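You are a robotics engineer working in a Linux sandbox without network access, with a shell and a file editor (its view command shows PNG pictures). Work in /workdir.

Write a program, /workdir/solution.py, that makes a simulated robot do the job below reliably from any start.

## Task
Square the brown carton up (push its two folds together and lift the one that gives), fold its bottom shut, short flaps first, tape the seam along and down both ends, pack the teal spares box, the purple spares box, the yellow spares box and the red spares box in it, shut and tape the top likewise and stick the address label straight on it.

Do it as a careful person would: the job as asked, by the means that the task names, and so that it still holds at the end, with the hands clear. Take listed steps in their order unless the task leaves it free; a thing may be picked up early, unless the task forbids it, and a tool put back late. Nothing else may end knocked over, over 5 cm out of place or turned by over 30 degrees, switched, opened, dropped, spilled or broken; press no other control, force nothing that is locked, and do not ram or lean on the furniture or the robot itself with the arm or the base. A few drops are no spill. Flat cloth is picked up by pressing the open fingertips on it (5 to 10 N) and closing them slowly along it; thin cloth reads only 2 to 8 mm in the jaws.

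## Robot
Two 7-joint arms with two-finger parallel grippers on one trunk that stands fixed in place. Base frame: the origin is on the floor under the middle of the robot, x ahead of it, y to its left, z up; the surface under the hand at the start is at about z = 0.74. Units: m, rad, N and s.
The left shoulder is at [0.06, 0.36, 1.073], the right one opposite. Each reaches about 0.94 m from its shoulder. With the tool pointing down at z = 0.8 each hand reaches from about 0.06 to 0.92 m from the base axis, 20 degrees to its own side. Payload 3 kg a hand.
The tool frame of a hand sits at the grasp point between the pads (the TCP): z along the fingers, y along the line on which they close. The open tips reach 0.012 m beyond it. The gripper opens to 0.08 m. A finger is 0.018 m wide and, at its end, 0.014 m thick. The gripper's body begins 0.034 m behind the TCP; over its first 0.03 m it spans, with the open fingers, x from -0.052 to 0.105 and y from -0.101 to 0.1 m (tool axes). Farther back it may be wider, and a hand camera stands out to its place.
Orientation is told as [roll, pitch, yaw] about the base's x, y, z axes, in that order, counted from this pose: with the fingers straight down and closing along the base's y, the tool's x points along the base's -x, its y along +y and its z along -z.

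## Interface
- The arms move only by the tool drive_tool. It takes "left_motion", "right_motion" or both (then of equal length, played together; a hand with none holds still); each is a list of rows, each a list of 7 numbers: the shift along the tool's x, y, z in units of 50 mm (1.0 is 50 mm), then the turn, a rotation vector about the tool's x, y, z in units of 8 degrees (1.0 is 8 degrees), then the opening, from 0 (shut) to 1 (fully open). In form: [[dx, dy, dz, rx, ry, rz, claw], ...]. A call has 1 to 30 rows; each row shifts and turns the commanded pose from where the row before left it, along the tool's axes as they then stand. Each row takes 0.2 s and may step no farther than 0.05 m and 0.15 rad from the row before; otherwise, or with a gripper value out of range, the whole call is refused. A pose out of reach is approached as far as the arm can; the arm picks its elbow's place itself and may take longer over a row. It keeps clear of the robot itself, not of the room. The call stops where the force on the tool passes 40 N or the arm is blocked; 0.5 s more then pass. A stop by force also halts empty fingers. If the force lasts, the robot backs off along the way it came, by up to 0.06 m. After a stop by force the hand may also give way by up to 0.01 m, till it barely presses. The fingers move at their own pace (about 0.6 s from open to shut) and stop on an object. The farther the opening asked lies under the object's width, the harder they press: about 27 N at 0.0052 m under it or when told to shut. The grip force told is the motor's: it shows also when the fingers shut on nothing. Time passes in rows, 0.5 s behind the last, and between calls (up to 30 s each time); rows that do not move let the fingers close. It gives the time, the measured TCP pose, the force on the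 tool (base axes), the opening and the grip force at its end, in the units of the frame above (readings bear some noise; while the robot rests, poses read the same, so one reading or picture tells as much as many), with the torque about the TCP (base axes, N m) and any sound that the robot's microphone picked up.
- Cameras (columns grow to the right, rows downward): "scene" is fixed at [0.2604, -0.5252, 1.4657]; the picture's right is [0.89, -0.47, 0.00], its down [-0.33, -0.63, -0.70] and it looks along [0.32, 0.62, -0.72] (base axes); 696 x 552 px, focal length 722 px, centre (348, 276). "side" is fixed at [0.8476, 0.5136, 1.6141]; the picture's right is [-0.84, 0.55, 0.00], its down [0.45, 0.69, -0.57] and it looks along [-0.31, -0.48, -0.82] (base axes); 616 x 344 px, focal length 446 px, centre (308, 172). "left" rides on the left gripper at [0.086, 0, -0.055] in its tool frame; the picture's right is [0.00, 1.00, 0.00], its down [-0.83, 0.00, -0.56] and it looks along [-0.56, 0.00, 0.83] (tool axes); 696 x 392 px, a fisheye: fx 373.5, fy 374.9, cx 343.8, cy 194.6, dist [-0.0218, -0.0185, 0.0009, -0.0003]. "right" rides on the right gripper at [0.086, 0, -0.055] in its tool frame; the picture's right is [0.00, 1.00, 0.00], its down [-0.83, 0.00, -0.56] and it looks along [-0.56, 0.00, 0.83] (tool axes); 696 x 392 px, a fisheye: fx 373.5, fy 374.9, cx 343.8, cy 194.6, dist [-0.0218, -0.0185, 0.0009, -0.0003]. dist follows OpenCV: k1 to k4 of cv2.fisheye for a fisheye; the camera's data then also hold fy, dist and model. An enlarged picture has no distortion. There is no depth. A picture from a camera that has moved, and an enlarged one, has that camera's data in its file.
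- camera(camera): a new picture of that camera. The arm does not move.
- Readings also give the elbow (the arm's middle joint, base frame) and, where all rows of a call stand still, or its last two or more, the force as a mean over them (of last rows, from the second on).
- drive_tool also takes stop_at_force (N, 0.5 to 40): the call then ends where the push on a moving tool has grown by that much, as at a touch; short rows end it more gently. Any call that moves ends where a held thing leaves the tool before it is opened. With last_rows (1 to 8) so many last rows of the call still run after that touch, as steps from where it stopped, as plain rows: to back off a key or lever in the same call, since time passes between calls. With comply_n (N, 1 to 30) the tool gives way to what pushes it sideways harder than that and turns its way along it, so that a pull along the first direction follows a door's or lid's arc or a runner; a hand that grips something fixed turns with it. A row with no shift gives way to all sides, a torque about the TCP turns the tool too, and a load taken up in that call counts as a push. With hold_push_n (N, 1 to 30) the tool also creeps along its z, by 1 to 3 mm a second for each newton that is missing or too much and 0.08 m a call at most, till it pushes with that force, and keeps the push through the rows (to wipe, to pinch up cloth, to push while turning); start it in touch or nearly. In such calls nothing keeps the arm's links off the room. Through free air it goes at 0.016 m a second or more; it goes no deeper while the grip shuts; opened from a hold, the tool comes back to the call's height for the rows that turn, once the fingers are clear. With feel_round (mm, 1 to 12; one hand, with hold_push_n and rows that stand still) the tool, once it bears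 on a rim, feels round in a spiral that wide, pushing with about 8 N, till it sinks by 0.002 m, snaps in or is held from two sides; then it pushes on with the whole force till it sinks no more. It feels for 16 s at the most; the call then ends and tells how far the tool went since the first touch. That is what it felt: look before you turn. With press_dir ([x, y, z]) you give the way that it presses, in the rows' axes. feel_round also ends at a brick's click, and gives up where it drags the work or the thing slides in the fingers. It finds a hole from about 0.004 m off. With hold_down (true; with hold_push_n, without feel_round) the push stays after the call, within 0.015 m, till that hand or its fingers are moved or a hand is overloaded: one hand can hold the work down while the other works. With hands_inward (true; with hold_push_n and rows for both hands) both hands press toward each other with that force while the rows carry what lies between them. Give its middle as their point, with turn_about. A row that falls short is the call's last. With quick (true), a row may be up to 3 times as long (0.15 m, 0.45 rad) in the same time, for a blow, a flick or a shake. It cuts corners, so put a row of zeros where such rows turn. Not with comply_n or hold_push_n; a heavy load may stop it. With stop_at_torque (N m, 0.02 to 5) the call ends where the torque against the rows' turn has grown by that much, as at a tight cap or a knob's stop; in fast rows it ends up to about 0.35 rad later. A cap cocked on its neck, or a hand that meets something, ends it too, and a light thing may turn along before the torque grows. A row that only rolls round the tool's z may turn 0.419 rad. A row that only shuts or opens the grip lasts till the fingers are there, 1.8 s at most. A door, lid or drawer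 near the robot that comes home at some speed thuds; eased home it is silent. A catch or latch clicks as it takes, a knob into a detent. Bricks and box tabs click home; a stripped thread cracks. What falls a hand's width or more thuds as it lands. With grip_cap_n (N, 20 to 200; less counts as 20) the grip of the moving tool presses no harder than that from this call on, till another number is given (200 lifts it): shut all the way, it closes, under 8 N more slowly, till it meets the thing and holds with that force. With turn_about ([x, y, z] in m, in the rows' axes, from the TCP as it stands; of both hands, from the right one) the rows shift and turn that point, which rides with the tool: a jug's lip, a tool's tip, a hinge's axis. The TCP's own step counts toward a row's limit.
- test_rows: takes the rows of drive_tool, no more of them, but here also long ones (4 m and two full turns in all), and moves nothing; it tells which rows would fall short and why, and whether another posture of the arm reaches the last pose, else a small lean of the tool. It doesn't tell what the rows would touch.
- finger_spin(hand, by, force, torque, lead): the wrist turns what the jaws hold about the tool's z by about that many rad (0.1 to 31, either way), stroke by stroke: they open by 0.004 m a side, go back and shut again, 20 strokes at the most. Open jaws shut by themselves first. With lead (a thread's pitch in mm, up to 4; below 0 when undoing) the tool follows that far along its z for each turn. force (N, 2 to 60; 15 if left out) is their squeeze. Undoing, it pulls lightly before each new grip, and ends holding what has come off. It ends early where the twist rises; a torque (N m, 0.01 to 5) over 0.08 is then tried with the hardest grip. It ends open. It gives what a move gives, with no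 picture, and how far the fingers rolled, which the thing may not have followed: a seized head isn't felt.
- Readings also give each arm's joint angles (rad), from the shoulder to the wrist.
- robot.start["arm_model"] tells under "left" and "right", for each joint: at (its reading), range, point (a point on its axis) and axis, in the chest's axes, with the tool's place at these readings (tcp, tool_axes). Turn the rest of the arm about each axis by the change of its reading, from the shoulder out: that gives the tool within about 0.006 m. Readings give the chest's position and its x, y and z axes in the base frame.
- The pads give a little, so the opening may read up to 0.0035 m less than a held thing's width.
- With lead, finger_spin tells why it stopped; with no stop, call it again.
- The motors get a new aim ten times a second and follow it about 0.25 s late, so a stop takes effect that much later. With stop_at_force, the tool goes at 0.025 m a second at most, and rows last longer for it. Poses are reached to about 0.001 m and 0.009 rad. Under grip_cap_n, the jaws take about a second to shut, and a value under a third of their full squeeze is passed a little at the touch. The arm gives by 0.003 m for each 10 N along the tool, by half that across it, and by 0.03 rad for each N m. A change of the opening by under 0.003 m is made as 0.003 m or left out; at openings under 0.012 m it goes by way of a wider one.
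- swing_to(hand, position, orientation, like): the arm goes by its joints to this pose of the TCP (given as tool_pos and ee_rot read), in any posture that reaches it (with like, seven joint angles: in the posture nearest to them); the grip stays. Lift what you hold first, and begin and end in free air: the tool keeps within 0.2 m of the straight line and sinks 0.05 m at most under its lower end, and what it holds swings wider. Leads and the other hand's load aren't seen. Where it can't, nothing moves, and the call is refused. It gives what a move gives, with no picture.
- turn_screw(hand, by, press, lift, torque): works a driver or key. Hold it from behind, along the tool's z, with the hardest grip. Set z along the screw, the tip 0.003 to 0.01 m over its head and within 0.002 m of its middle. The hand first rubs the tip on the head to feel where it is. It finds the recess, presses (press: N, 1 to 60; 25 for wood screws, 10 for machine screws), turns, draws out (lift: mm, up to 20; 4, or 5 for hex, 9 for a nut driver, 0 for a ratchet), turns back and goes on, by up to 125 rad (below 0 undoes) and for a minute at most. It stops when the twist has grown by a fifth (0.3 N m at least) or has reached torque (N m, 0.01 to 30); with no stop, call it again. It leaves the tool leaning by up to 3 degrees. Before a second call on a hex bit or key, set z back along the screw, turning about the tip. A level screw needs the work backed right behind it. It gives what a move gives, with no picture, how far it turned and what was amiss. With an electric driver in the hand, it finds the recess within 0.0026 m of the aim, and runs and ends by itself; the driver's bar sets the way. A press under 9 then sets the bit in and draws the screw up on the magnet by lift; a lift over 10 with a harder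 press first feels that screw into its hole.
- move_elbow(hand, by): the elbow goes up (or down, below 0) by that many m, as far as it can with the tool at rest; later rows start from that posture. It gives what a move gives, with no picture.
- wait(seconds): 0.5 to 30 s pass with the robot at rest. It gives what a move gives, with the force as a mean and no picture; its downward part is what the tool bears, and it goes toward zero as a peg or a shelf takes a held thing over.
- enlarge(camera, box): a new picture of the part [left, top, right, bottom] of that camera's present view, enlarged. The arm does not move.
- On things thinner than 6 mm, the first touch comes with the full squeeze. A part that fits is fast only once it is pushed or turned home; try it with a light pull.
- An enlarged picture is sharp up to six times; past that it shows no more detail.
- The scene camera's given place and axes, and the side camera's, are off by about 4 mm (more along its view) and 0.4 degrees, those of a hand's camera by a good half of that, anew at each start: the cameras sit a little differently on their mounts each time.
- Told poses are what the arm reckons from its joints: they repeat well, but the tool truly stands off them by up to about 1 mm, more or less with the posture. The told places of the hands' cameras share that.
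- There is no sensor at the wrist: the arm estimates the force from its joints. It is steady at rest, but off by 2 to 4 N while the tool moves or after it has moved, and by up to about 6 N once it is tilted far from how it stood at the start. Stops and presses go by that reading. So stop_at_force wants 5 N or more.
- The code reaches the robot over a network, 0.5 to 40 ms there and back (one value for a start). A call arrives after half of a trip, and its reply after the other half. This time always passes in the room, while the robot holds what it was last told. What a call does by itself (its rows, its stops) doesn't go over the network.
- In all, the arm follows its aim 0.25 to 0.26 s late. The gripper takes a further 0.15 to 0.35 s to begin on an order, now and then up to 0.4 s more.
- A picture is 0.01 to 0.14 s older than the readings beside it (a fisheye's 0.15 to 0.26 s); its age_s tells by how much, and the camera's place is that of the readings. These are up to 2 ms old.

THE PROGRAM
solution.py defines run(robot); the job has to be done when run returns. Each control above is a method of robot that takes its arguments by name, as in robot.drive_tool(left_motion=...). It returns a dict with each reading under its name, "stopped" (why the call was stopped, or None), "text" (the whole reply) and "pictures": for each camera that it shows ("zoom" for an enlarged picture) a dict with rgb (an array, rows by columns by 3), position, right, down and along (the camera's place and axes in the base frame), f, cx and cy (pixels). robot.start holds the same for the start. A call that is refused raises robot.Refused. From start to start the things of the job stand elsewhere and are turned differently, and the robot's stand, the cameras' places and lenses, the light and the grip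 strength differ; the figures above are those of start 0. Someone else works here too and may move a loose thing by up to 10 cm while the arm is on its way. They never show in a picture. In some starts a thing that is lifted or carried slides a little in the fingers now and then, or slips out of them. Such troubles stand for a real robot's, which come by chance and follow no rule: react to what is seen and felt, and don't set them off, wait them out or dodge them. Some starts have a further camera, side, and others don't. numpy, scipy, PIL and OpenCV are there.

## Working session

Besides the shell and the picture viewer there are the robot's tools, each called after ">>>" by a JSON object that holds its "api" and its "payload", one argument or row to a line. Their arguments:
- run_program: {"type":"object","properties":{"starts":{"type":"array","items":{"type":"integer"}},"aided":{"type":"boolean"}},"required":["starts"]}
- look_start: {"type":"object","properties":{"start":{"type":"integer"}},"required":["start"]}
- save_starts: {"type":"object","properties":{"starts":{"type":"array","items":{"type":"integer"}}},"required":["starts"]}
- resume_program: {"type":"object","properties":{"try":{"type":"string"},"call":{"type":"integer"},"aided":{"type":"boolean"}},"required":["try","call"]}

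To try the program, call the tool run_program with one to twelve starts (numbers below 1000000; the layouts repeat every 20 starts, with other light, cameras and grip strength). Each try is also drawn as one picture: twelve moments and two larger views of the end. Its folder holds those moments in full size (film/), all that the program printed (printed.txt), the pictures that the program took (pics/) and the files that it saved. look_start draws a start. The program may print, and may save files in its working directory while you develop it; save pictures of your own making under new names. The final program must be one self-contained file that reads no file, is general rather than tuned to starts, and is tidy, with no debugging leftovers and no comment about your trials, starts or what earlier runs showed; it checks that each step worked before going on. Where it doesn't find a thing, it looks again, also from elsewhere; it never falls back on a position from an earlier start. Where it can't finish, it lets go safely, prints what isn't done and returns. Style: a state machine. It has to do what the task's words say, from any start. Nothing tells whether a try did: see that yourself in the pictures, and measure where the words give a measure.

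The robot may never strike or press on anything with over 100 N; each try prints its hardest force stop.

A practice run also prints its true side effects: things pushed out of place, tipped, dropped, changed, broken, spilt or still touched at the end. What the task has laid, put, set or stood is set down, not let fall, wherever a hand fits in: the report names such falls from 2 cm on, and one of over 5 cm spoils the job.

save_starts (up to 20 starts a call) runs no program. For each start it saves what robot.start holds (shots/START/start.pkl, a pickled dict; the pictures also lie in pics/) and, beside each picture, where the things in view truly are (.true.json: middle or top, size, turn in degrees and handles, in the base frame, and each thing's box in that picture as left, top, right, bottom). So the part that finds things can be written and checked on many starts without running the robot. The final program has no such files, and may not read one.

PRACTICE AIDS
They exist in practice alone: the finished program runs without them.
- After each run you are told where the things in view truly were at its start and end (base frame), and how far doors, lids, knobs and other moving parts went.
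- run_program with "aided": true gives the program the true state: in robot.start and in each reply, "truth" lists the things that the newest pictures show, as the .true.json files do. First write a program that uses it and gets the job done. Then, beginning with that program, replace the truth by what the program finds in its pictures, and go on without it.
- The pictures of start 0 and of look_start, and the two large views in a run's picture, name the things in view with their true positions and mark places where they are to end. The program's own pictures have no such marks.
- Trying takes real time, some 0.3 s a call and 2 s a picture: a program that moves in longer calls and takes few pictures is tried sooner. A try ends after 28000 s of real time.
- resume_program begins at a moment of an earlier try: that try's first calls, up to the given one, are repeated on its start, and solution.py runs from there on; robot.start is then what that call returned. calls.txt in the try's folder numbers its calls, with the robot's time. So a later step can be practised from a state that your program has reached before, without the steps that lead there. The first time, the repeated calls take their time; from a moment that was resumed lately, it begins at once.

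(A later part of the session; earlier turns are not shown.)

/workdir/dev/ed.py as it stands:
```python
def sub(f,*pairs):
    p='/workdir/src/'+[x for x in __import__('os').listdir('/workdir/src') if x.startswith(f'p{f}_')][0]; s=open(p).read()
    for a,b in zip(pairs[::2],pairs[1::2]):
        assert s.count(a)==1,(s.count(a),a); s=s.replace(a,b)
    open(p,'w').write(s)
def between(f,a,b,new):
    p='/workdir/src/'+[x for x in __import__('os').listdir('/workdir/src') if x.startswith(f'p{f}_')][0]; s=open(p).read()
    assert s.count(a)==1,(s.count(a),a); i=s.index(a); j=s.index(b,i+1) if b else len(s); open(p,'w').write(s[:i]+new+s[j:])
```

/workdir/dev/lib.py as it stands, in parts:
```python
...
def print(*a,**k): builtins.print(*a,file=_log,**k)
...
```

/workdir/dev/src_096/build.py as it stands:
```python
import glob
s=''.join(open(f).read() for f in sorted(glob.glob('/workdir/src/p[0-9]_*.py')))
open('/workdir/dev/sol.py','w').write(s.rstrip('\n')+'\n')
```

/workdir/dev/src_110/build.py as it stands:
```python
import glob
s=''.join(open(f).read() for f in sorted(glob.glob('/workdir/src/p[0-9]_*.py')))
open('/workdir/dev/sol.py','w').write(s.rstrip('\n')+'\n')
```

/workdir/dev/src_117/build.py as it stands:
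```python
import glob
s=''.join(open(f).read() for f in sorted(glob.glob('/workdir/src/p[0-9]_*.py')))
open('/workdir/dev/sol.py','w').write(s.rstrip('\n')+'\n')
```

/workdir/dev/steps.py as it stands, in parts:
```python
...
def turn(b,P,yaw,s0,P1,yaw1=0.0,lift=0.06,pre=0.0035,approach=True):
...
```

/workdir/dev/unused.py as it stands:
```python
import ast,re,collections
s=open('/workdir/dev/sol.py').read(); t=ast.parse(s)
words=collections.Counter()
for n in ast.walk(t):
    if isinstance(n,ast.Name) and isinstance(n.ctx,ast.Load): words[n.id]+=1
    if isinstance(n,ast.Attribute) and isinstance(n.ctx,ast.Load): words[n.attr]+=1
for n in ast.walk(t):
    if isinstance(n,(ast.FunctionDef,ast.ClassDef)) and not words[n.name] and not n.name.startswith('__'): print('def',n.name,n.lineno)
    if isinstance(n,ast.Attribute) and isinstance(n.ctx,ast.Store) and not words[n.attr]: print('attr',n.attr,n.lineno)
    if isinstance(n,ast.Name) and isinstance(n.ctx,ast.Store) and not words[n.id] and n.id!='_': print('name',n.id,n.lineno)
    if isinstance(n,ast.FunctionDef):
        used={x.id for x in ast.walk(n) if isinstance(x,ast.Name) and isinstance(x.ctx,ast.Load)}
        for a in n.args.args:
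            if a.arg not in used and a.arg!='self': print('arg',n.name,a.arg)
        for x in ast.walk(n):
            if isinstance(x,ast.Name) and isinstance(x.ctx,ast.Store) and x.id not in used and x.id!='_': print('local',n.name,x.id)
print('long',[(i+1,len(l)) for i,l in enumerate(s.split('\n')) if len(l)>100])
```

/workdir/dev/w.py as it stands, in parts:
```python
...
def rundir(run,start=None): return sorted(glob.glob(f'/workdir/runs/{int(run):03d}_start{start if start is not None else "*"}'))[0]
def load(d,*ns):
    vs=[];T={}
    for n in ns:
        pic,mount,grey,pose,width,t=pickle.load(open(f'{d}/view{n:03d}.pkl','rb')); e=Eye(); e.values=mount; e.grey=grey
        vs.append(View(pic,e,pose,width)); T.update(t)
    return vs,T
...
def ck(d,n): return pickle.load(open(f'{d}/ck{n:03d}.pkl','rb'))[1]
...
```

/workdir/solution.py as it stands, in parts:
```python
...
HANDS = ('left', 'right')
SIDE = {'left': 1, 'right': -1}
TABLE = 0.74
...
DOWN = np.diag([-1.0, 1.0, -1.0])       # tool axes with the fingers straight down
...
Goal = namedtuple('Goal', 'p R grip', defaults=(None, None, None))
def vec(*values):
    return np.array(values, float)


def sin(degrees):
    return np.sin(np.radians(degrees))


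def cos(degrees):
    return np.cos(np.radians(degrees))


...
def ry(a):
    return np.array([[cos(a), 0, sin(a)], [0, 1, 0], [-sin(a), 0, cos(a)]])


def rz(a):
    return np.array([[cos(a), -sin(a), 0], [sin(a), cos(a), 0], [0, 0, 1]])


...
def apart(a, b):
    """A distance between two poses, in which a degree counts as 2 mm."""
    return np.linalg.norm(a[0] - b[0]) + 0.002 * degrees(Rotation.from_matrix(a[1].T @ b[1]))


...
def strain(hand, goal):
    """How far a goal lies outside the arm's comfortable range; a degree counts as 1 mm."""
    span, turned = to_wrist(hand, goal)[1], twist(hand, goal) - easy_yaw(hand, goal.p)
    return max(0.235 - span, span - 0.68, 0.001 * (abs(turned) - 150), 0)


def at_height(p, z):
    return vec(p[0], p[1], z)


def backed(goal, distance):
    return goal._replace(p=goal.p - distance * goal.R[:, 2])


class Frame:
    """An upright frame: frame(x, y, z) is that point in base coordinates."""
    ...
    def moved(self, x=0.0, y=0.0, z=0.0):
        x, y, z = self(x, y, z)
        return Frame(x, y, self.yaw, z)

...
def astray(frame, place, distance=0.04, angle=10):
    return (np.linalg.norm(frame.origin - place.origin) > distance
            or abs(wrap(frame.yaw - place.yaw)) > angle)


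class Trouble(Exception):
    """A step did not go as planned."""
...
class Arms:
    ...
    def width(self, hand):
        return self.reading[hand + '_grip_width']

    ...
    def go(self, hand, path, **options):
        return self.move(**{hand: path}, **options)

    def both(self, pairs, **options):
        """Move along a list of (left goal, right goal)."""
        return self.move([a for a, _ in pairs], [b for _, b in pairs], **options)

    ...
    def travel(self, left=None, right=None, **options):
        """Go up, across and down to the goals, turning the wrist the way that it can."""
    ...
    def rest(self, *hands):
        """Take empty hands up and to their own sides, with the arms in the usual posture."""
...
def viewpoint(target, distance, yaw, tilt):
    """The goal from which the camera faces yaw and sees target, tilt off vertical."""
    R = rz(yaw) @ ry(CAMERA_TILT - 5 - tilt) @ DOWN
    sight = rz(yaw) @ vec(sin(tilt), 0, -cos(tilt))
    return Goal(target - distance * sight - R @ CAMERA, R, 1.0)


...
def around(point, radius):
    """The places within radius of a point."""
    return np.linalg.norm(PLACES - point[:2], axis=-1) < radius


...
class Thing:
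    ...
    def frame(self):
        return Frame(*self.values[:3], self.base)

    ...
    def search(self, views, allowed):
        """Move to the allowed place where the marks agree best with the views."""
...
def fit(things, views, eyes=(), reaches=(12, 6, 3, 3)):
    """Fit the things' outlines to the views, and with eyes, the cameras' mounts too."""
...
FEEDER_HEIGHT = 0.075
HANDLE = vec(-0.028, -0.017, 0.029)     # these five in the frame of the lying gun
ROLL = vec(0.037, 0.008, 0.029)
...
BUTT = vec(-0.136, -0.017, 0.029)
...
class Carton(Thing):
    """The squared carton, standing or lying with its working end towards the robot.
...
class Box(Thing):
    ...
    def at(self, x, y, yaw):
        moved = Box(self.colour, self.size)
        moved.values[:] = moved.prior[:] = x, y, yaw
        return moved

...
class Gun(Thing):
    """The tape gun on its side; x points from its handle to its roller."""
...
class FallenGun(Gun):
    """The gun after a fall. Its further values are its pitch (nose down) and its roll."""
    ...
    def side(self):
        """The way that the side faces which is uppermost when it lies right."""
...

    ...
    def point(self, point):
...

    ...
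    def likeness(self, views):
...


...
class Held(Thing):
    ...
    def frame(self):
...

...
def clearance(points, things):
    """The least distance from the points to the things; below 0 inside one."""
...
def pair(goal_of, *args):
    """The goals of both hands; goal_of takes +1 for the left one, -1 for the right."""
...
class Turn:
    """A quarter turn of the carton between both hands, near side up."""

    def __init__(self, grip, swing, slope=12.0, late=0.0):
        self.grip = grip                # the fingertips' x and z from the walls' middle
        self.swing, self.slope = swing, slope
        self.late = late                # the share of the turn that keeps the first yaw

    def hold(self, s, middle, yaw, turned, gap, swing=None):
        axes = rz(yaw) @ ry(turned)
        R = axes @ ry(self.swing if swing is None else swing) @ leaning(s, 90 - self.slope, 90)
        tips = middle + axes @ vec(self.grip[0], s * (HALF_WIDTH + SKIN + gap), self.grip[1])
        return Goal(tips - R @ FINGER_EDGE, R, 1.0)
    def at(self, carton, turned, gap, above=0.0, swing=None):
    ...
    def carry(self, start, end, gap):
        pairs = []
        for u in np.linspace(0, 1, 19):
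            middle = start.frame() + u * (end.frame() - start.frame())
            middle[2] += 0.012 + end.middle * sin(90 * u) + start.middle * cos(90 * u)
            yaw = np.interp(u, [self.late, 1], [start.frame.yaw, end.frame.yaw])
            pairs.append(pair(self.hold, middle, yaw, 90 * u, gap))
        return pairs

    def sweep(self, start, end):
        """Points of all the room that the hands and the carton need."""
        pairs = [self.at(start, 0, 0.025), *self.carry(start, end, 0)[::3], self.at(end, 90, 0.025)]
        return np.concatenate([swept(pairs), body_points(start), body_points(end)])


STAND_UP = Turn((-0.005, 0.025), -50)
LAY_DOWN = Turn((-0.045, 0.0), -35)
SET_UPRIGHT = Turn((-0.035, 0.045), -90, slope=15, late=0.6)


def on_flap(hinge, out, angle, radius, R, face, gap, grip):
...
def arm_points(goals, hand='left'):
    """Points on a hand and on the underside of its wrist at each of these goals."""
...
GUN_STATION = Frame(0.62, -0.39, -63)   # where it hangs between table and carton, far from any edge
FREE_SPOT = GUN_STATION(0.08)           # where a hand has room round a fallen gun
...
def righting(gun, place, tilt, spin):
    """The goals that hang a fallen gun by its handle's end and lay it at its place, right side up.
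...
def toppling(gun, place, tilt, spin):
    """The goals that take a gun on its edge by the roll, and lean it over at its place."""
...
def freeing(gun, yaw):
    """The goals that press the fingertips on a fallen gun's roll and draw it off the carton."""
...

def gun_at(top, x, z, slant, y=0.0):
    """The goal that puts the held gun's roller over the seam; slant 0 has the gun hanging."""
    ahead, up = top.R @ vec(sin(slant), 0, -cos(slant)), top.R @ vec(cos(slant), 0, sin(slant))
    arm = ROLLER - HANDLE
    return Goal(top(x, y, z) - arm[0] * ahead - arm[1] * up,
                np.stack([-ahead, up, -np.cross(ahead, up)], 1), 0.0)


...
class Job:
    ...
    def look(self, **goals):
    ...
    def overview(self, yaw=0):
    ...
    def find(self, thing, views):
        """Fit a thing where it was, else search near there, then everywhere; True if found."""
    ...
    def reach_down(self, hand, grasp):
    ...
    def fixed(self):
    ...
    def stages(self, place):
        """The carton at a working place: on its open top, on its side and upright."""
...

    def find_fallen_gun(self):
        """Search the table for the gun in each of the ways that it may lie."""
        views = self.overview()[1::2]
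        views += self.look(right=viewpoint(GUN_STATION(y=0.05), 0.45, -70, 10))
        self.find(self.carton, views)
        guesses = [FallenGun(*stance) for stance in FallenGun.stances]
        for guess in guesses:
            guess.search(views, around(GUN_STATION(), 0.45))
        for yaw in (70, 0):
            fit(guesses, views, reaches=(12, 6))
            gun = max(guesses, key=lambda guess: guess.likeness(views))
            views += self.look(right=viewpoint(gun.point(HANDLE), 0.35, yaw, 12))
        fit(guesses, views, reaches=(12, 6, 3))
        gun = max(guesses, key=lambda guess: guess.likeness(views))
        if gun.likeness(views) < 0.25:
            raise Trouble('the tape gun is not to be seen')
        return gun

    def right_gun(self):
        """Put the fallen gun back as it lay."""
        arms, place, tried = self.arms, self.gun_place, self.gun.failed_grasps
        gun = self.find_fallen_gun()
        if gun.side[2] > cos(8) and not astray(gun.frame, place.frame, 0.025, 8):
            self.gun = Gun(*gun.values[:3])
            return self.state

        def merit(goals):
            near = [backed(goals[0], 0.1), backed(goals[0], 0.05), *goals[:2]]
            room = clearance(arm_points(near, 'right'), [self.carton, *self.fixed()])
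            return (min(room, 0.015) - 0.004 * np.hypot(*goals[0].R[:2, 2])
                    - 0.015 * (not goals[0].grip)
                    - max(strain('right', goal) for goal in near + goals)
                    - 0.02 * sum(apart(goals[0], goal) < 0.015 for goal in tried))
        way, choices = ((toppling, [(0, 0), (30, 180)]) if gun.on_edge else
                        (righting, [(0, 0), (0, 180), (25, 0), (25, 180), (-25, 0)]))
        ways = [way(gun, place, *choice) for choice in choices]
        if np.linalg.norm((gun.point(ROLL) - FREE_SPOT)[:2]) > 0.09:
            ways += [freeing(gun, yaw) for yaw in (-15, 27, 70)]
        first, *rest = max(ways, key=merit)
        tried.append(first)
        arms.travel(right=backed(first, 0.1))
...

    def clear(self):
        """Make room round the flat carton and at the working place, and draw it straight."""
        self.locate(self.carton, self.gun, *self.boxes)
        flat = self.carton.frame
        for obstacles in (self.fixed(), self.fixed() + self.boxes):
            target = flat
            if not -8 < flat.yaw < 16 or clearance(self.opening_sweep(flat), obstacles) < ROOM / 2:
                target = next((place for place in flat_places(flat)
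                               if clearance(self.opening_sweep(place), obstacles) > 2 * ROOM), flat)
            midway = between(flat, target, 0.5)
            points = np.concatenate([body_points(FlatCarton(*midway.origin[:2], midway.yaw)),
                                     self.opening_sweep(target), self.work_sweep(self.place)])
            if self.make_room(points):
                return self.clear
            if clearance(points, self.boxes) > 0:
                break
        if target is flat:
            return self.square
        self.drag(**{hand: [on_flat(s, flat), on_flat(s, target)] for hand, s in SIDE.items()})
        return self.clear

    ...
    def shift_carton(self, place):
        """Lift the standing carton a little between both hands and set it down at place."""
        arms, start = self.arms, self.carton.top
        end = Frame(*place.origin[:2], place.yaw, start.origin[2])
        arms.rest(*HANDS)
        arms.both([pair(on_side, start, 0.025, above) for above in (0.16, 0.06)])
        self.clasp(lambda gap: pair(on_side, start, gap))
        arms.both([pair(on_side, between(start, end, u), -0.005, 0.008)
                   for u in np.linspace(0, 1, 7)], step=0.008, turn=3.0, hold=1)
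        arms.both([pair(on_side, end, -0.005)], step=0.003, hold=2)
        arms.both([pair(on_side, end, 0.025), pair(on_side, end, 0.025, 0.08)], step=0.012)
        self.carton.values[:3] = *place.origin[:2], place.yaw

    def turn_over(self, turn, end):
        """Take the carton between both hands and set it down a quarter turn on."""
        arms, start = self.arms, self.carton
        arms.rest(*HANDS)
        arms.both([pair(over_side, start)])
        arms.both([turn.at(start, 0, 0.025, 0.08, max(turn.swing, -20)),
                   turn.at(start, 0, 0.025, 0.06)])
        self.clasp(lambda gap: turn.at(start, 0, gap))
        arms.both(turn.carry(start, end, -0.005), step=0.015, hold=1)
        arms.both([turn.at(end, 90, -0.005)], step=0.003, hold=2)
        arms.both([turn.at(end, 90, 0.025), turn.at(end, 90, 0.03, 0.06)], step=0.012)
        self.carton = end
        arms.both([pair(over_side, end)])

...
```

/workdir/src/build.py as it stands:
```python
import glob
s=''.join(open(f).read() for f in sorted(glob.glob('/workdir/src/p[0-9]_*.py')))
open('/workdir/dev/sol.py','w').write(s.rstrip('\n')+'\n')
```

View /workdir/v/m.png

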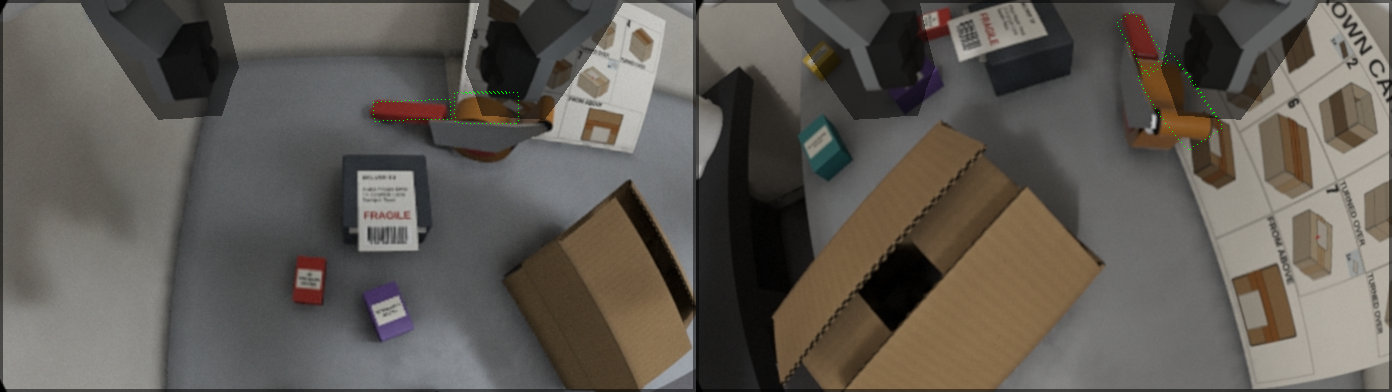

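```bash
cd /workdir; cp solution.py dev/good_124.py; cp -r src dev/src_124; cd dev; python3 - <<'E'
from ed import *
between(5,"    def find_fallen_gun(self):","    def clear(self):",
'''    def find_fallen_gun(self):
        """Search for the gun in each way that it may lie: on the right, then beyond the carton."""
        for hand, middle, radius in (('right', GUN_STATION, 0.45),
                                     ('left', self.place.moved(0.25), 0.3)):
            views = self.overview()[HANDS.index(hand)::2]
            views += self.look(**{hand: viewpoint(middle(y=0.05), 0.45, -70, 10)})
            self.find(self.carton, views)
            guesses = [FallenGun(*stance) for stance in FallenGun.stances]
            for guess in guesses:
                guess.search(views, around(middle(), radius))
            for yaw in (-SIDE[hand] * 70, 0):
                fit(guesses, views, reaches=(12, 6))
                gun = max(guesses, key=lambda guess: guess.likeness(views))
                views += self.look(**{hand: viewpoint(gun.point(HANDLE), 0.35, yaw, 12)})
            fit(guesses, views, reaches=(12, 6, 3))
            gun = max(guesses, key=lambda guess: guess.likeness(views))
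            if gun.likeness(views) > 0.25:
                return gun
        raise Trouble('the tape gun is not to be seen')

    def right_gun(self):
        """Put the fallen gun back as it lay, or bring it a step nearer to that."""
        arms, place, tried = self.arms, self.gun_place, self.gun.failed_grasps
        gun = self.find_fallen_gun()
        if gun.side[2] > cos(8) and not astray(gun.frame, place.frame, 0.025, 8):
            self.gun = Gun(*gun.values[:3])
            return self.state

        def merit(hand, goals):
            near = [backed(goals[0], 0.1), backed(goals[0], 0.05), *goals[:2]]
            room = clearance(arm_points(near, hand), [self.carton, *self.fixed()])
            return (min(room, 0.015) - 0.004 * np.hypot(*goals[0].R[:2, 2])
                    - 0.015 * (not goals[0].grip)
                    - max(strain(hand, goal) for goal in near + goals)
                    - 0.02 * sum(apart(goals[0], goal) < 0.015 for goal in tried))
        way, choices = ((toppling, [(0, 0), (30, 180)]) if gun.on_edge else
                        (righting, [(0, 0), (0, 180), (25, 0), (25, 180), (-25, 0)]))
        ways = [('right', way(gun, place, *choice)) for choice in choices]
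        if np.linalg.norm((gun.point(ROLL) - FREE_SPOT)[:2]) > 0.09:
            ways += [('right', freeing(gun, yaw)) for yaw in (-15, 27, 70)]
        if gun.point(ROLL)[1] > self.place.origin[1]:
            ways += [('left', passing(gun, self.place, tilt)) for tilt in (0, -20)]
        hand, (first, *rest) = max(ways, key=lambda choice: merit(*choice))
        tried.append(first)
        arms.rest(*set(HANDS) - {hand})
        arms.travel(**{hand: backed(first, 0.1)})
        self.reach_down(hand, first)
        arms.go(hand, Goal(grip=0.0), hold=4)
        if arms.width(hand) > 0.012 or not first.grip:
            arms.go(hand, rest, step=0.01, turn=5.0, hold=2)
        arms.go(hand, Goal(grip=first.grip), hold=3)
        arms.go(hand, backed(Goal(*arms.aim[hand]), 0.06), step=0.01)
        return self.state

''')
sub(4,'''def gun_at(top, x, z, slant, y=0.0):''','''def passing(gun, place, tilt):
    """The goals with which the left hand pushes a fallen gun past the carton, nose first."""
    grasp = Goal(gun.point(BUTT), gun.frame.R @ ry(-tilt) @ DOWN, 0.8)
    gap, R = Frame(*place.origin[:2], 0).moved(0.215), rz(-90) @ DOWN
    high = FEEDER_HEIGHT + 0.045
    return [grasp, Goal(at_height(grasp.p, max(grasp.p[2], TABLE + high)), grasp.R, 0.0),
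            *(Goal(gap(0, y, z), R, 0.0) for y, z in ((0.26, high), (0.11, high), (0.11, 0.032)))]


def gun_at(top, x, z, slant, y=0.0):''',
'''    """A quarter turn of the carton between both hands, near side up."""

    def __init__(self, grip, swing, slope=12.0, late=0.0):
''','''    """A turn of the carton between both hands, near side up."""

    def __init__(self, grip, swing, slope=12.0, late=0.0, angle=90):
''',
"        self.swing, self.slope = swing, slope\n","        self.swing, self.slope, self.angle = swing, slope, angle\n",
'''            middle = start.frame() + u * (end.frame() - start.frame())
            middle[2] += 0.012 + end.middle * sin(90 * u) + start.middle * cos(90 * u)
''','''            middle, turned = start.frame() + u * (end.frame() - start.frame()), u * self.angle
            middle[2] += 0.012 + end.middle * sin(turned) + start.middle * cos(turned)
''',
"pair(self.hold, middle, yaw, 90 * u, gap)","pair(self.hold, middle, yaw, turned, gap)",
'''        pairs = [self.at(start, 0, 0.025), *self.carry(start, end, 0)[::3], self.at(end, 90, 0.025)]
''','''        pairs = [self.at(start, 0, 0.025), *self.carry(start, end, 0)[::3],
                 self.at(end, self.angle, 0.025)]
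''',
"SET_UPRIGHT = Turn((-0.035, 0.045), -90, slope=15, late=0.6)\n",
"SET_UPRIGHT = Turn((-0.035, 0.045), -90, slope=15, late=0.6)\nCARRY = Turn((0.025, 0.005), 40, angle=0)\n")
sub(5,'''        """Lift the standing carton a little between both hands and set it down at place."""
        arms, start = self.arms, self.carton.top
''','''        """Bring the standing carton to place between both hands: first turn it, then carry it."""
        arms, start = self.arms, self.carton.top
        if not self.carton.shut and abs(start.yaw - place.yaw) < 10:
            self.turn_over(CARRY, self.stages(place)[0])
            return
''',
'''        """Take the carton between both hands and set it down a quarter turn on."""''',
'''        """Take the carton between both hands, turn it and set it down as end."""''',
'''        arms.both([turn.at(end, 90, -0.005)], step=0.003, hold=2)
        arms.both([turn.at(end, 90, 0.025), turn.at(end, 90, 0.03, 0.06)], step=0.012)
''','''        arms.both([turn.at(end, turn.angle, -0.005)], step=0.003, hold=2)
        arms.both([turn.at(end, turn.angle, 0.025), turn.at(end, turn.angle, 0.03, 0.06)],
                  step=0.012)
''')
E
cd ..; python3 src/build.py; python3 dev/unused.py; cd dev; cat > x4.py <<'E'
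from w import *
S=ck(rundir(116,72),117); g=pickle.load(open('/tmp/g92.pkl','rb'))
carton=Carton(Frame(.537,-.089,29),False,False,88,53); fixed=[S['label'],S['leaflet'],S['wall']]; place=S['place']
print(S['label'].values,S['gun_place'].values,g.point(BUTT),g.point(ROLL))
def show(n,hand,goals):
    near=[backed(goals[0],.1),backed(goals[0],.05),*goals[:2]]
    print(n,hand,'room',[round(clearance(arm_points(near,hand),[t]),3) for t in (carton,*fixed[:2])],'strain',round(max(strain(hand,x) for x in near+goals),3),
      'path',[round(clearance(arm_points([x],hand),[carton,*fixed]),3) for x in goals[2:5]],[round(strain(hand,x),3) for x in near+goals[2:5]])
def all_(g):
    for t in (0,-20,20): show(f'pass{t}','left',passing(g,place,t))
    for c in [(0,0),(30,180)]: show(f'top{c}','right',toppling(g,S['gun_place'],*c))
    for c in [(0,0),(0,180),(25,0),(25,180),(-25,0)]: show(f'right{c}','right',righting(g,S['gun_place'],*c))
    for y in (-15,27,70): show(f'free{y}','right',freeing(g,y))
all_(g)
for st in ((0,0),(-21,-90)):
    h=FallenGun(*st); h.values[:3]=0,0,-90; h.values[:2]=vec(.75,.02)-h.point(BUTT)[:2]; print(st,h.point(ROLL)); all_(h)
A=CARRY.at(carton,0,0); B=STAND_UP.at(carton,90,0); print(apart(A[0],B[0]),apart(A[1],B[1]))
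E
python3 x4.py
```

```text
long []
[ 0.6815  0.216  -0.1424] [ 0.5536 -0.4391 11.237 ] [0.8835 0.206  0.7626] [0.8579 0.0398 0.8104]
pass0 left room [np.float64(0.147), np.float64(0.013), np.float64(0.07)] strain 0.076 path [np.float64(0.033), np.float64(0.026), np.float64(-0.008)] [np.float64(0.07), np.float64(0.071), np.float64(0.076), np.float64(0.07), 0, np.float64(0.001), np.float64(0.007)]
pass-20 left room [np.float64(0.105), np.float64(0.009), np.float64(0.008)] strain 0.076 path [np.float64(0.033), np.float64(0.026), np.float64(-0.008)] [np.float64(0.069), np.float64(0.071), np.float64(0.076), np.float64(0.068), 0, np.float64(0.001), np.float64(0.007)]
pass20 left room [np.float64(0.184), np.float64(0.016), np.float64(0.088)] strain 0.085 path [np.float64(0.033), np.float64(0.026), np.float64(-0.008)] [np.float64(0.084), np.float64(0.083), np.float64(0.085), np.float64(0.078), 0, np.float64(0.001), np.float64(0.007)]
top(0, 0) right room [np.float64(0.03), np.float64(0.097), np.float64(-0.04)] strain 0.129 path [np.float64(0.114), np.float64(0.114), np.float64(0.119)] [np.float64(0.129), np.float64(0.125), np.float64(0.125), np.float64(0.124), 0, 0, 0]
top(30, 180) right room [np.float64(0.126), np.float64(0.06), np.float64(-0.044)] strain 0.255 path [np.float64(0.094), np.float64(0.107), np.float64(0.044)] [np.float64(0.255), np.float64(0.234), np.float64(0.216), np.float64(0.215), 0, 0, np.float64(0.005)]
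right(0, 0) right room [np.float64(0.088), np.float64(0.013), np.float64(0.044)] strain 0.251 path [np.float64(0.075), np.float64(0.061), np.float64(0.043)] [np.float64(0.231), np.float64(0.233), np.float64(0.237), np.float64(0.251), np.float64(0.247), np.float64(0.241), np.float64(0.231)]
right(0, 180) right room [np.float64(0.088), np.float64(0.013), np.float64(0.021)] strain 0.251 path [np.float64(0.037), np.float64(0.052), np.float64(0.043)] [np.float64(0.231), np.float64(0.233), np.float64(0.237), np.float64(0.251), np.float64(0.247), np.float64(0.241), np.float64(0.231)]
right(25, 0) right room [np.float64(0.163), np.float64(0.017), np.float64(0.093)] strain 0.338 path [np.float64(0.069), np.float64(0.073), np.float64(0.051)] [np.float64(0.338), np.float64(0.322), np.float64(0.308), np.float64(0.315), np.float64(0.302), np.float64(0.286), np.float64(0.267)]
right(25, 180) right room [np.float64(0.163), np.float64(0.017), np.float64(0.049)] strain 0.338 path [np.float64(0.061), np.float64(0.067), np.float64(0.051)] [np.float64(0.338), np.float64(0.322), np.float64(0.308), np.float64(0.315), np.float64(0.302), np.float64(0.286), np.float64(0.267)]
right(-25, 0) right room [np.float64(0.011), np.float64(0.006), np.float64(0.003)] strain 0.198 path [np.float64(0.047), np.float64(0.051), np.float64(0.035)] [np.float64(0.143), np.float64(0.162), np.float64(0.183), np.float64(0.198), np.float64(0.198), np.float64(0.198), np.float64(0.196)]
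free-15 right room [np.float64(-0.006), np.float64(0.117), np.float64(-0.037)] strain 0.084 path [np.float64(0.137)] [np.float64(0.067), np.float64(0.074), np.float64(0.084), np.float64(0.084), 0]
free27 right room [np.float64(0.041), np.float64(0.135), np.float64(-0.025)] strain 0.137 path [np.float64(0.129)] [np.float64(0.137), np.float64(0.131), np.float64(0.127), np.float64(0.127), 0]
free70 right room [np.float64(0.096), np.float64(0.132), np.float64(-0.054)] strain 0.207 path [np.float64(0.131)] [np.float64(0.207), np.float64(0.19), np.float64(0.174), np.float64(0.174), 0]
(0, 0) [ 0.775 -0.153  0.769]
pass0 left room [np.float64(-0.008), np.float64(0.026), np.float64(-0.003)] strain 0.008 path [np.float64(0.033), np.float64(0.026), np.float64(-0.008)] [np.float64(0.001), np.float64(0.003), np.float64(0.008), np.float64(0.001), 0, np.float64(0.001), np.float64(0.007)]
pass-20 left room [np.float64(-0.016), np.float64(0.057), np.float64(-0.003)] strain 0.055 path [np.float64(0.033), np.float64(0.026), np.float64(-0.008)] [np.float64(0.055), np.float64(0.047), np.float64(0.042), np.float64(0.036), 0, np.float64(0.001), np.float64(0.007)]
pass20 left room [np.float64(-0.006), np.float64(0.004), np.float64(-0.003)] strain 0.007 path [np.float64(0.033), np.float64(0.026), np.float64(-0.008)] [0, 0, 0, 0, 0, np.float64(0.001), np.float64(0.007)]
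top(0, 0) right room [np.float64(0.007), np.float64(0.202), np.float64(0.002)] strain 0.004 path [np.float64(0.091), np.float64(0.091), np.float64(0.098)] [np.float64(0.004), np.float64(0.004), np.float64(0.004), np.float64(0.004), 0, 0, 0]
top(30, 180) right room [np.float64(-0.006), np.float64(0.182), np.float64(-0.011)] strain 0.044 path [np.float64(0.069), np.float64(0.122), np.float64(0.031)] [np.float64(0.044), np.float64(0.033), np.float64(0.025), np.float64(0.024), 0, 0, np.float64(0.005)]
right(0, 0) right room [np.float64(-0.058), np.float64(0.026), np.float64(-0.003)] strain 0.026 path [np.float64(0.017), np.float64(0.008), np.float64(-0.0)] [np.float64(0.02), np.float64(0.021), np.float64(0.026), np.float64(0.023), np.float64(0.02), np.float64(0.016), np.float64(0.014)]
right(0, 180) right room [np.float64(-0.058), np.float64(0.084), np.float64(-0.003)] strain 0.026 path [np.float64(0.017), np.float64(0.008), np.float64(-0.0)] [np.float64(0.02), np.float64(0.021), np.float64(0.026), np.float64(0.023), np.float64(0.02), np.float64(0.016), np.float64(0.011)]
right(25, 0) right room [np.float64(-0.029), np.float64(-0.003), np.float64(-0.003)] strain 0.093 path [np.float64(0.023), np.float64(0.013), np.float64(0.002)] [np.float64(0.093), np.float64(0.082), np.float64(0.074), np.float64(0.065), np.float64(0.055), np.float64(0.044), np.float64(0.032)]
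right(25, 180) right room [np.float64(-0.029), np.float64(0.052), np.float64(-0.003)] strain 0.093 path [np.float64(0.023), np.float64(0.013), np.float64(0.002)] [np.float64(0.093), np.float64(0.082), np.float64(0.074), np.float64(0.065), np.float64(0.055), np.float64(0.044), np.float64(0.032)]
right(-25, 0) right room [np.float64(-0.078), np.float64(0.067), np.float64(-0.003)] strain 0.02 path [np.float64(0.004), np.float64(0.001), np.float64(-0.004)] [np.float64(0.016), np.float64(0.018), np.float64(0.02), np.float64(0.019), np.float64(0.018), np.float64(0.016), np.float64(0.014)]
free-15 right room [np.float64(-0.003), np.float64(0.265), np.float64(-0.002)] strain 0 path [np.float64(0.137)] [0, 0, 0, 0, 0]
free27 right room [np.float64(0.033), np.float64(0.263), np.float64(-0.01)] strain 0.004 path [np.float64(0.129)] [np.float64(0.004), 0, 0, 0, 0]
free70 right room [np.float64(0.046), np.float64(0.214), np.float64(-0.022)] strain 0.066 path [np.float64(0.131)] [np.float64(0.066), np.float64(0.049), np.float64(0.035), np.float64(0.036), 0]
(-21, -90) [ 0.75   -0.1505  0.7937]
pass0 left room [np.float64(-0.008), np.float64(0.026), np.float64(-0.003)] strain 0.01 path [np.float64(0.033), np.float64(0.026), np.float64(-0.008)] [np.float64(0.001), np.float64(0.004), np.float64(0.01), np.float64(0.001), 0, np.float64(0.001), np.float64(0.007)]
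pass-20 left room [np.float64(-0.019), np.float64(0.051), np.float64(-0.003)] strain 0.055 path [np.float64(0.033), np.float64(0.026), np.float64(-0.008)] [np.float64(0.055), np.float64(0.048), np.float64(0.044), np.float64(0.036), 0, np.float64(0.001), np.float64(0.007)]
pass20 left room [np.float64(-0.007), np.float64(0.001), np.float64(-0.003)] strain 0.007 path [np.float64(0.033), np.float64(0.026), np.float64(-0.008)] [0, 0, 0, 0, 0, np.float64(0.001), np.float64(0.007)]
top(0, 0) right room [np.float64(0.005), np.float64(0.205), np.float64(0.03)] strain 0.005 path [np.float64(0.103), np.float64(0.103), np.float64(0.109)] [np.float64(0.005), np.float64(0.005), np.float64(0.005), np.float64(0.005), 0, 0, 0]
top(30, 180) right room [np.float64(-0.02), np.float64(0.196), np.float64(0.016)] strain 0.025 path [np.float64(0.077), np.float64(0.103), np.float64(0.038)] [np.float64(0.025), np.float64(0.011), np.float64(0.001), np.float64(0.001), 0, 0, np.float64(0.005)]
right(0, 0) right room [np.float64(-0.072), np.float64(0.026), np.float64(-0.003)] strain 0.032 path [np.float64(0.026), np.float64(0.017), np.float64(0.004)] [np.float64(0.02), np.float64(0.022), np.float64(0.028), np.float64(0.032), np.float64(0.029), np.float64(0.025), np.float64(0.02)]
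right(0, 180) right room [np.float64(-0.072), np.float64(0.078), np.float64(-0.003)] strain 0.032 path [np.float64(0.026), np.float64(0.017), np.float64(0.004)] [np.float64(0.02), np.float64(0.022), np.float64(0.028), np.float64(0.032), np.float64(0.029), np.float64(0.025), np.float64(0.02)]
right(25, 0) right room [np.float64(-0.028), np.float64(-0.003), np.float64(-0.003)] strain 0.093 path [np.float64(0.032), np.float64(0.022), np.float64(0.009)] [np.float64(0.093), np.float64(0.083), np.float64(0.076), np.float64(0.076), np.float64(0.066), np.float64(0.055), np.float64(0.042)]
right(25, 180) right room [np.float64(-0.028), np.float64(0.046), np.float64(-0.003)] strain 0.093 path [np.float64(0.032), np.float64(0.022), np.float64(0.009)] [np.float64(0.093), np.float64(0.083), np.float64(0.076), np.float64(0.076), np.float64(0.066), np.float64(0.055), np.float64(0.042)]
right(-25, 0) right room [np.float64(-0.079), np.float64(0.06), np.float64(-0.003)] strain 0.02 path [np.float64(0.011), np.float64(0.01), np.float64(0.001)] [np.float64(0.016), np.float64(0.018), np.float64(0.02), np.float64(0.02), np.float64(0.019), np.float64(0.018), np.float64(0.015)]
free-15 right room [np.float64(-0.007), np.float64(0.275), np.float64(0.039)] strain 0 path [np.float64(0.158)] [0, 0, 0, 0, 0]
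free27 right room [np.float64(0.034), np.float64(0.27), np.float64(0.031)] strain 0 path [np.float64(0.147)] [0, 0, 0, 0, 0]
free70 right room [np.float64(0.043), np.float64(0.222), np.float64(0.02)] strain 0.049 path [np.float64(0.154)] [np.float64(0.049), np.float64(0.029), np.float64(0.011), np.float64(0.011), 0]
5.335272967748426e-18 2.872744569983653e-18
```

```bash
cd /workdir && cmp solution.py dev/good_124.py && echo "solution.py == good_124" ; wc -l solution.py; python3 -c "import ast,sys;ast.parse(open('solution.py').read());print('parses')"; grep -n "open(\|pickle\|truth\|harness\|imwrite\|\.save(" solution.py | head; awk 'length>100' solution.py | wc -l; ls runs | tail -15; diff <(cat dev/good_124.py) dev/sol.py | head -200
```

```text
solution.py == good_124
2205 solution.py
parses
0
121_start86
122_start86
123_start75
124_start75
124_start86
124_start90
124_start91
124_start92
124_start93
124_start94
124_start95
124_start96
124_start97
124_start98
124_start99
1045c1045
<     """A quarter turn of the carton between both hands, near side up."""
---
>     """A turn of the carton between both hands, near side up."""
1047c1047
<     def __init__(self, grip, swing, slope=12.0, late=0.0):
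---
>     def __init__(self, grip, swing, slope=12.0, late=0.0, angle=90):
1049c1049
<         self.swing, self.slope = swing, slope
---
>         self.swing, self.slope, self.angle = swing, slope, angle
1065,1066c1065,1066
<             middle = start.frame() + u * (end.frame() - start.frame())
<             middle[2] += 0.012 + end.middle * sin(90 * u) + start.middle * cos(90 * u)
---
>             middle, turned = start.frame() + u * (end.frame() - start.frame()), u * self.angle
>             middle[2] += 0.012 + end.middle * sin(turned) + start.middle * cos(turned)
1068c1068
<             pairs.append(pair(self.hold, middle, yaw, 90 * u, gap))
---
>             pairs.append(pair(self.hold, middle, yaw, turned, gap))
1073c1073,1074
<         pairs = [self.at(start, 0, 0.025), *self.carry(start, end, 0)[::3], self.at(end, 90, 0.025)]
---
>         pairs = [self.at(start, 0, 0.025), *self.carry(start, end, 0)[::3],
>                  self.at(end, self.angle, 0.025)]
1079a1081
> CARRY = Turn((0.025, 0.005), 40, angle=0)
1357a1360,1368
> def passing(gun, place, tilt):
>     """The goals with which the left hand pushes a fallen gun past the carton, nose first."""
>     grasp = Goal(gun.point(BUTT), gun.frame.R @ ry(-tilt) @ DOWN, 0.8)
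>     gap, R = Frame(*place.origin[:2], 0).moved(0.215), rz(-90) @ DOWN
>     high = FEEDER_HEIGHT + 0.045
>     return [grasp, Goal(at_height(grasp.p, max(grasp.p[2], TABLE + high)), grasp.R, 0.0),
>             *(Goal(gap(0, y, z), R, 0.0) for y, z in ((0.26, high), (0.11, high), (0.11, 0.032)))]
> 
> 
1769,1777c1780,1793
<         """Search the table for the gun in each of the ways that it may lie."""
<         views = self.overview()[1::2]
<         views += self.look(right=viewpoint(GUN_STATION(y=0.05), 0.45, -70, 10))
<         self.find(self.carton, views)
<         guesses = [FallenGun(*stance) for stance in FallenGun.stances]
<         for guess in guesses:
<             guess.search(views, around(GUN_STATION(), 0.45))
<         for yaw in (70, 0):
<             fit(guesses, views, reaches=(12, 6))
---
>         """Search for the gun in each way that it may lie: on the right, then beyond the carton."""
>         for hand, middle, radius in (('right', GUN_STATION, 0.45),
>                                      ('left', self.place.moved(0.25), 0.3)):
>             views = self.overview()[HANDS.index(hand)::2]
>             views += self.look(**{hand: viewpoint(middle(y=0.05), 0.45, -70, 10)})
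>             self.find(self.carton, views)
>             guesses = [FallenGun(*stance) for stance in FallenGun.stances]
>             for guess in guesses:
>                 guess.search(views, around(middle(), radius))
>             for yaw in (-SIDE[hand] * 70, 0):
>                 fit(guesses, views, reaches=(12, 6))
>                 gun = max(guesses, key=lambda guess: guess.likeness(views))
>                 views += self.look(**{hand: viewpoint(gun.point(HANDLE), 0.35, yaw, 12)})
>             fit(guesses, views, reaches=(12, 6, 3))
1779,1784c1795,1797
<             views += self.look(right=viewpoint(gun.point(HANDLE), 0.35, yaw, 12))
<         fit(guesses, views, reaches=(12, 6, 3))
<         gun = max(guesses, key=lambda guess: guess.likeness(views))
<         if gun.likeness(views) < 0.25:
<             raise Trouble('the tape gun is not to be seen')
<         return gun
---
>             if gun.likeness(views) > 0.25:
>                 return gun
>         raise Trouble('the tape gun is not to be seen')
1787c1800
<         """Put the fallen gun back as it lay."""
---
>         """Put the fallen gun back as it lay, or bring it a step nearer to that."""
1794c1807
<         def merit(goals):
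---
>         def merit(hand, goals):
1796c1809
<             room = clearance(arm_points(near, 'right'), [self.carton, *self.fixed()])
---
>             room = clearance(arm_points(near, hand), [self.carton, *self.fixed()])
1799c1812
<                     - max(strain('right', goal) for goal in near + goals)
---
>                     - max(strain(hand, goal) for goal in near + goals)
1803c1816
<         ways = [way(gun, place, *choice) for choice in choices]
---
>         ways = [('right', way(gun, place, *choice)) for choice in choices]
1805,1806c1818,1821
<             ways += [freeing(gun, yaw) for yaw in (-15, 27, 70)]
<         first, *rest = max(ways, key=merit)
---
>             ways += [('right', freeing(gun, yaw)) for yaw in (-15, 27, 70)]
>         if gun.point(ROLL)[1] > self.place.origin[1]:
>             ways += [('left', passing(gun, self.place, tilt)) for tilt in (0, -20)]
>         hand, (first, *rest) = max(ways, key=lambda choice: merit(*choice))
1808,1814c1823,1830
<         arms.travel(right=backed(first, 0.1))
<         self.reach_down('right', first)
<         arms.go('right', Goal(grip=0.0), hold=4)
<         if arms.width('right') > 0.012 or not first.grip:
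<             arms.go('right', rest, step=0.01, turn=5.0, hold=2)
<         arms.go('right', Goal(grip=first.grip), hold=3)
<         arms.go('right', backed(Goal(*arms.aim['right']), 0.06), step=0.01)
---
>         arms.rest(*set(HANDS) - {hand})
>         arms.travel(**{hand: backed(first, 0.1)})
>         self.reach_down(hand, first)
>         arms.go(hand, Goal(grip=0.0), hold=4)
>         if arms.width(hand) > 0.012 or not first.grip:
>             arms.go(hand, rest, step=0.01, turn=5.0, hold=2)
>         arms.go(hand, Goal(grip=first.grip), hold=3)
>         arms.go(hand, backed(Goal(*arms.aim[hand]), 0.06), step=0.01)
1873c1889
<         """Lift the standing carton a little between both hands and set it down at place."""
---
>         """Bring the standing carton to place between both hands: first turn it, then carry it."""
1874a1891,1893
>         if not self.carton.shut and abs(start.yaw - place.yaw) < 10:
>             self.turn_over(CARRY, self.stages(place)[0])
>             return
1886c1905
<         """Take the carton between both hands and set it down a quarter turn on."""
---
>         """Take the carton between both hands, turn it and set it down as end."""
1894,1895c1913,1915
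<         arms.both([turn.at(end, 90, -0.005)], step=0.003, hold=2)
<         arms.both([turn.at(end, 90, 0.025), turn.at(end, 90, 0.03, 0.06)], step=0.012)
---
>         arms.both([turn.at(end, turn.angle, -0.005)], step=0.003, hold=2)
>         arms.both([turn.at(end, turn.angle, 0.025), turn.at(end, turn.angle, 0.03, 0.06)],
>                   step=0.012)
```

```bash
cd /workdir && for s in 86 75 90 91 92 93 94 95 96 97 98 99; do echo "=== $s"; ls runs/124_start$s | tr '\n' ' '; echo; cat runs/124_start$s/printed.txt | cut -c1-220; done; cd dev && python3 fin.py 124 90 91 92 93 94 95 96 97 98 99
```

```text
=== 86
calls.txt film film.png pics printed.txt solution.py 
pack: the left hand did not get hold of the thing
=== 75
calls.txt film film.png pics printed.txt solution.py 
pack: the left hand did not get hold of the thing
=== 90
calls.txt film film.png pics printed.txt solution.py 
pack: the left hand did not get hold of the thing
=== 91
calls.txt film film.png pics printed.txt solution.py 
tape: stopped in row 23 (right hand): the held thing left the tool; the commanded pose is now the measured one
pack: the fingers met something on the way down
tape: the tape gun has slid in the fingers
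right_gun: stopped in row 6 (right hand): the held thing left the tool; the commanded pose is now the measured one
letting go: stopped in row 6 (right hand): the force on the tool passed its limit at 40 N (the readings are from after the stop); the commanded pose is now the measured one
=== 92
calls.txt film film.png pics printed.txt solution.py 
tape: stopped in row 7 (right hand): the held thing left the tool; the commanded pose is now the measured one
right_gun: the tape gun is not to be seen
right_gun: the tape gun is not to be seen
right_gun: the tape gun is not to be seen
right_gun: the tape gun is not to be seen
right_gun: the tape gun is not to be seen
right_gun: the tape gun is not to be seen
right_gun: the tape gun is not to be seen
right_gun: the tape gun is not to be seen
right_gun: the tape gun is not to be seen
right_gun: the tape gun is not to be seen
right_gun: the tape gun is not to be seen
right_gun: the tape gun is not to be seen
tape: the tape gun does not lie ready
tape: the tape gun does not lie ready
tape: the tape gun does not lie ready
tape: the tape gun does not lie ready
tape: the tape gun does not lie ready
tape: the tape gun does not lie ready
tape: the tape gun does not lie ready
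Not done: tape its bottom, pack the boxes, fold its top shut, tape its top, stick the label on, put the tape gun back
=== 93
calls.txt film film.png pics printed.txt solution.py 
=== 94
calls.txt film film.png pics printed.txt solution.py 
tape: stopped in row 9 (right hand): the held thing left the tool; the commanded pose is now the measured one
=== 95
calls.txt film film.png pics printed.txt solution.py 
pack: stopped in row 5 (left hand): the held thing left the tool; the commanded pose is now the measured one
tape: the tape gun has slid in the fingers
tape: the tape gun has slid in the fingers
=== 96
calls.txt film film.png pics printed.txt solution.py 
=== 97
calls.txt film film.png pics printed.txt solution.py 
tape: stopped in row 10 (right hand): the held thing left the tool; the commanded pose is now the measured one
=== 98
calls.txt film film.png pics printed.txt solution.py 
=== 99
calls.txt film film.png pics printed.txt solution.py 
```

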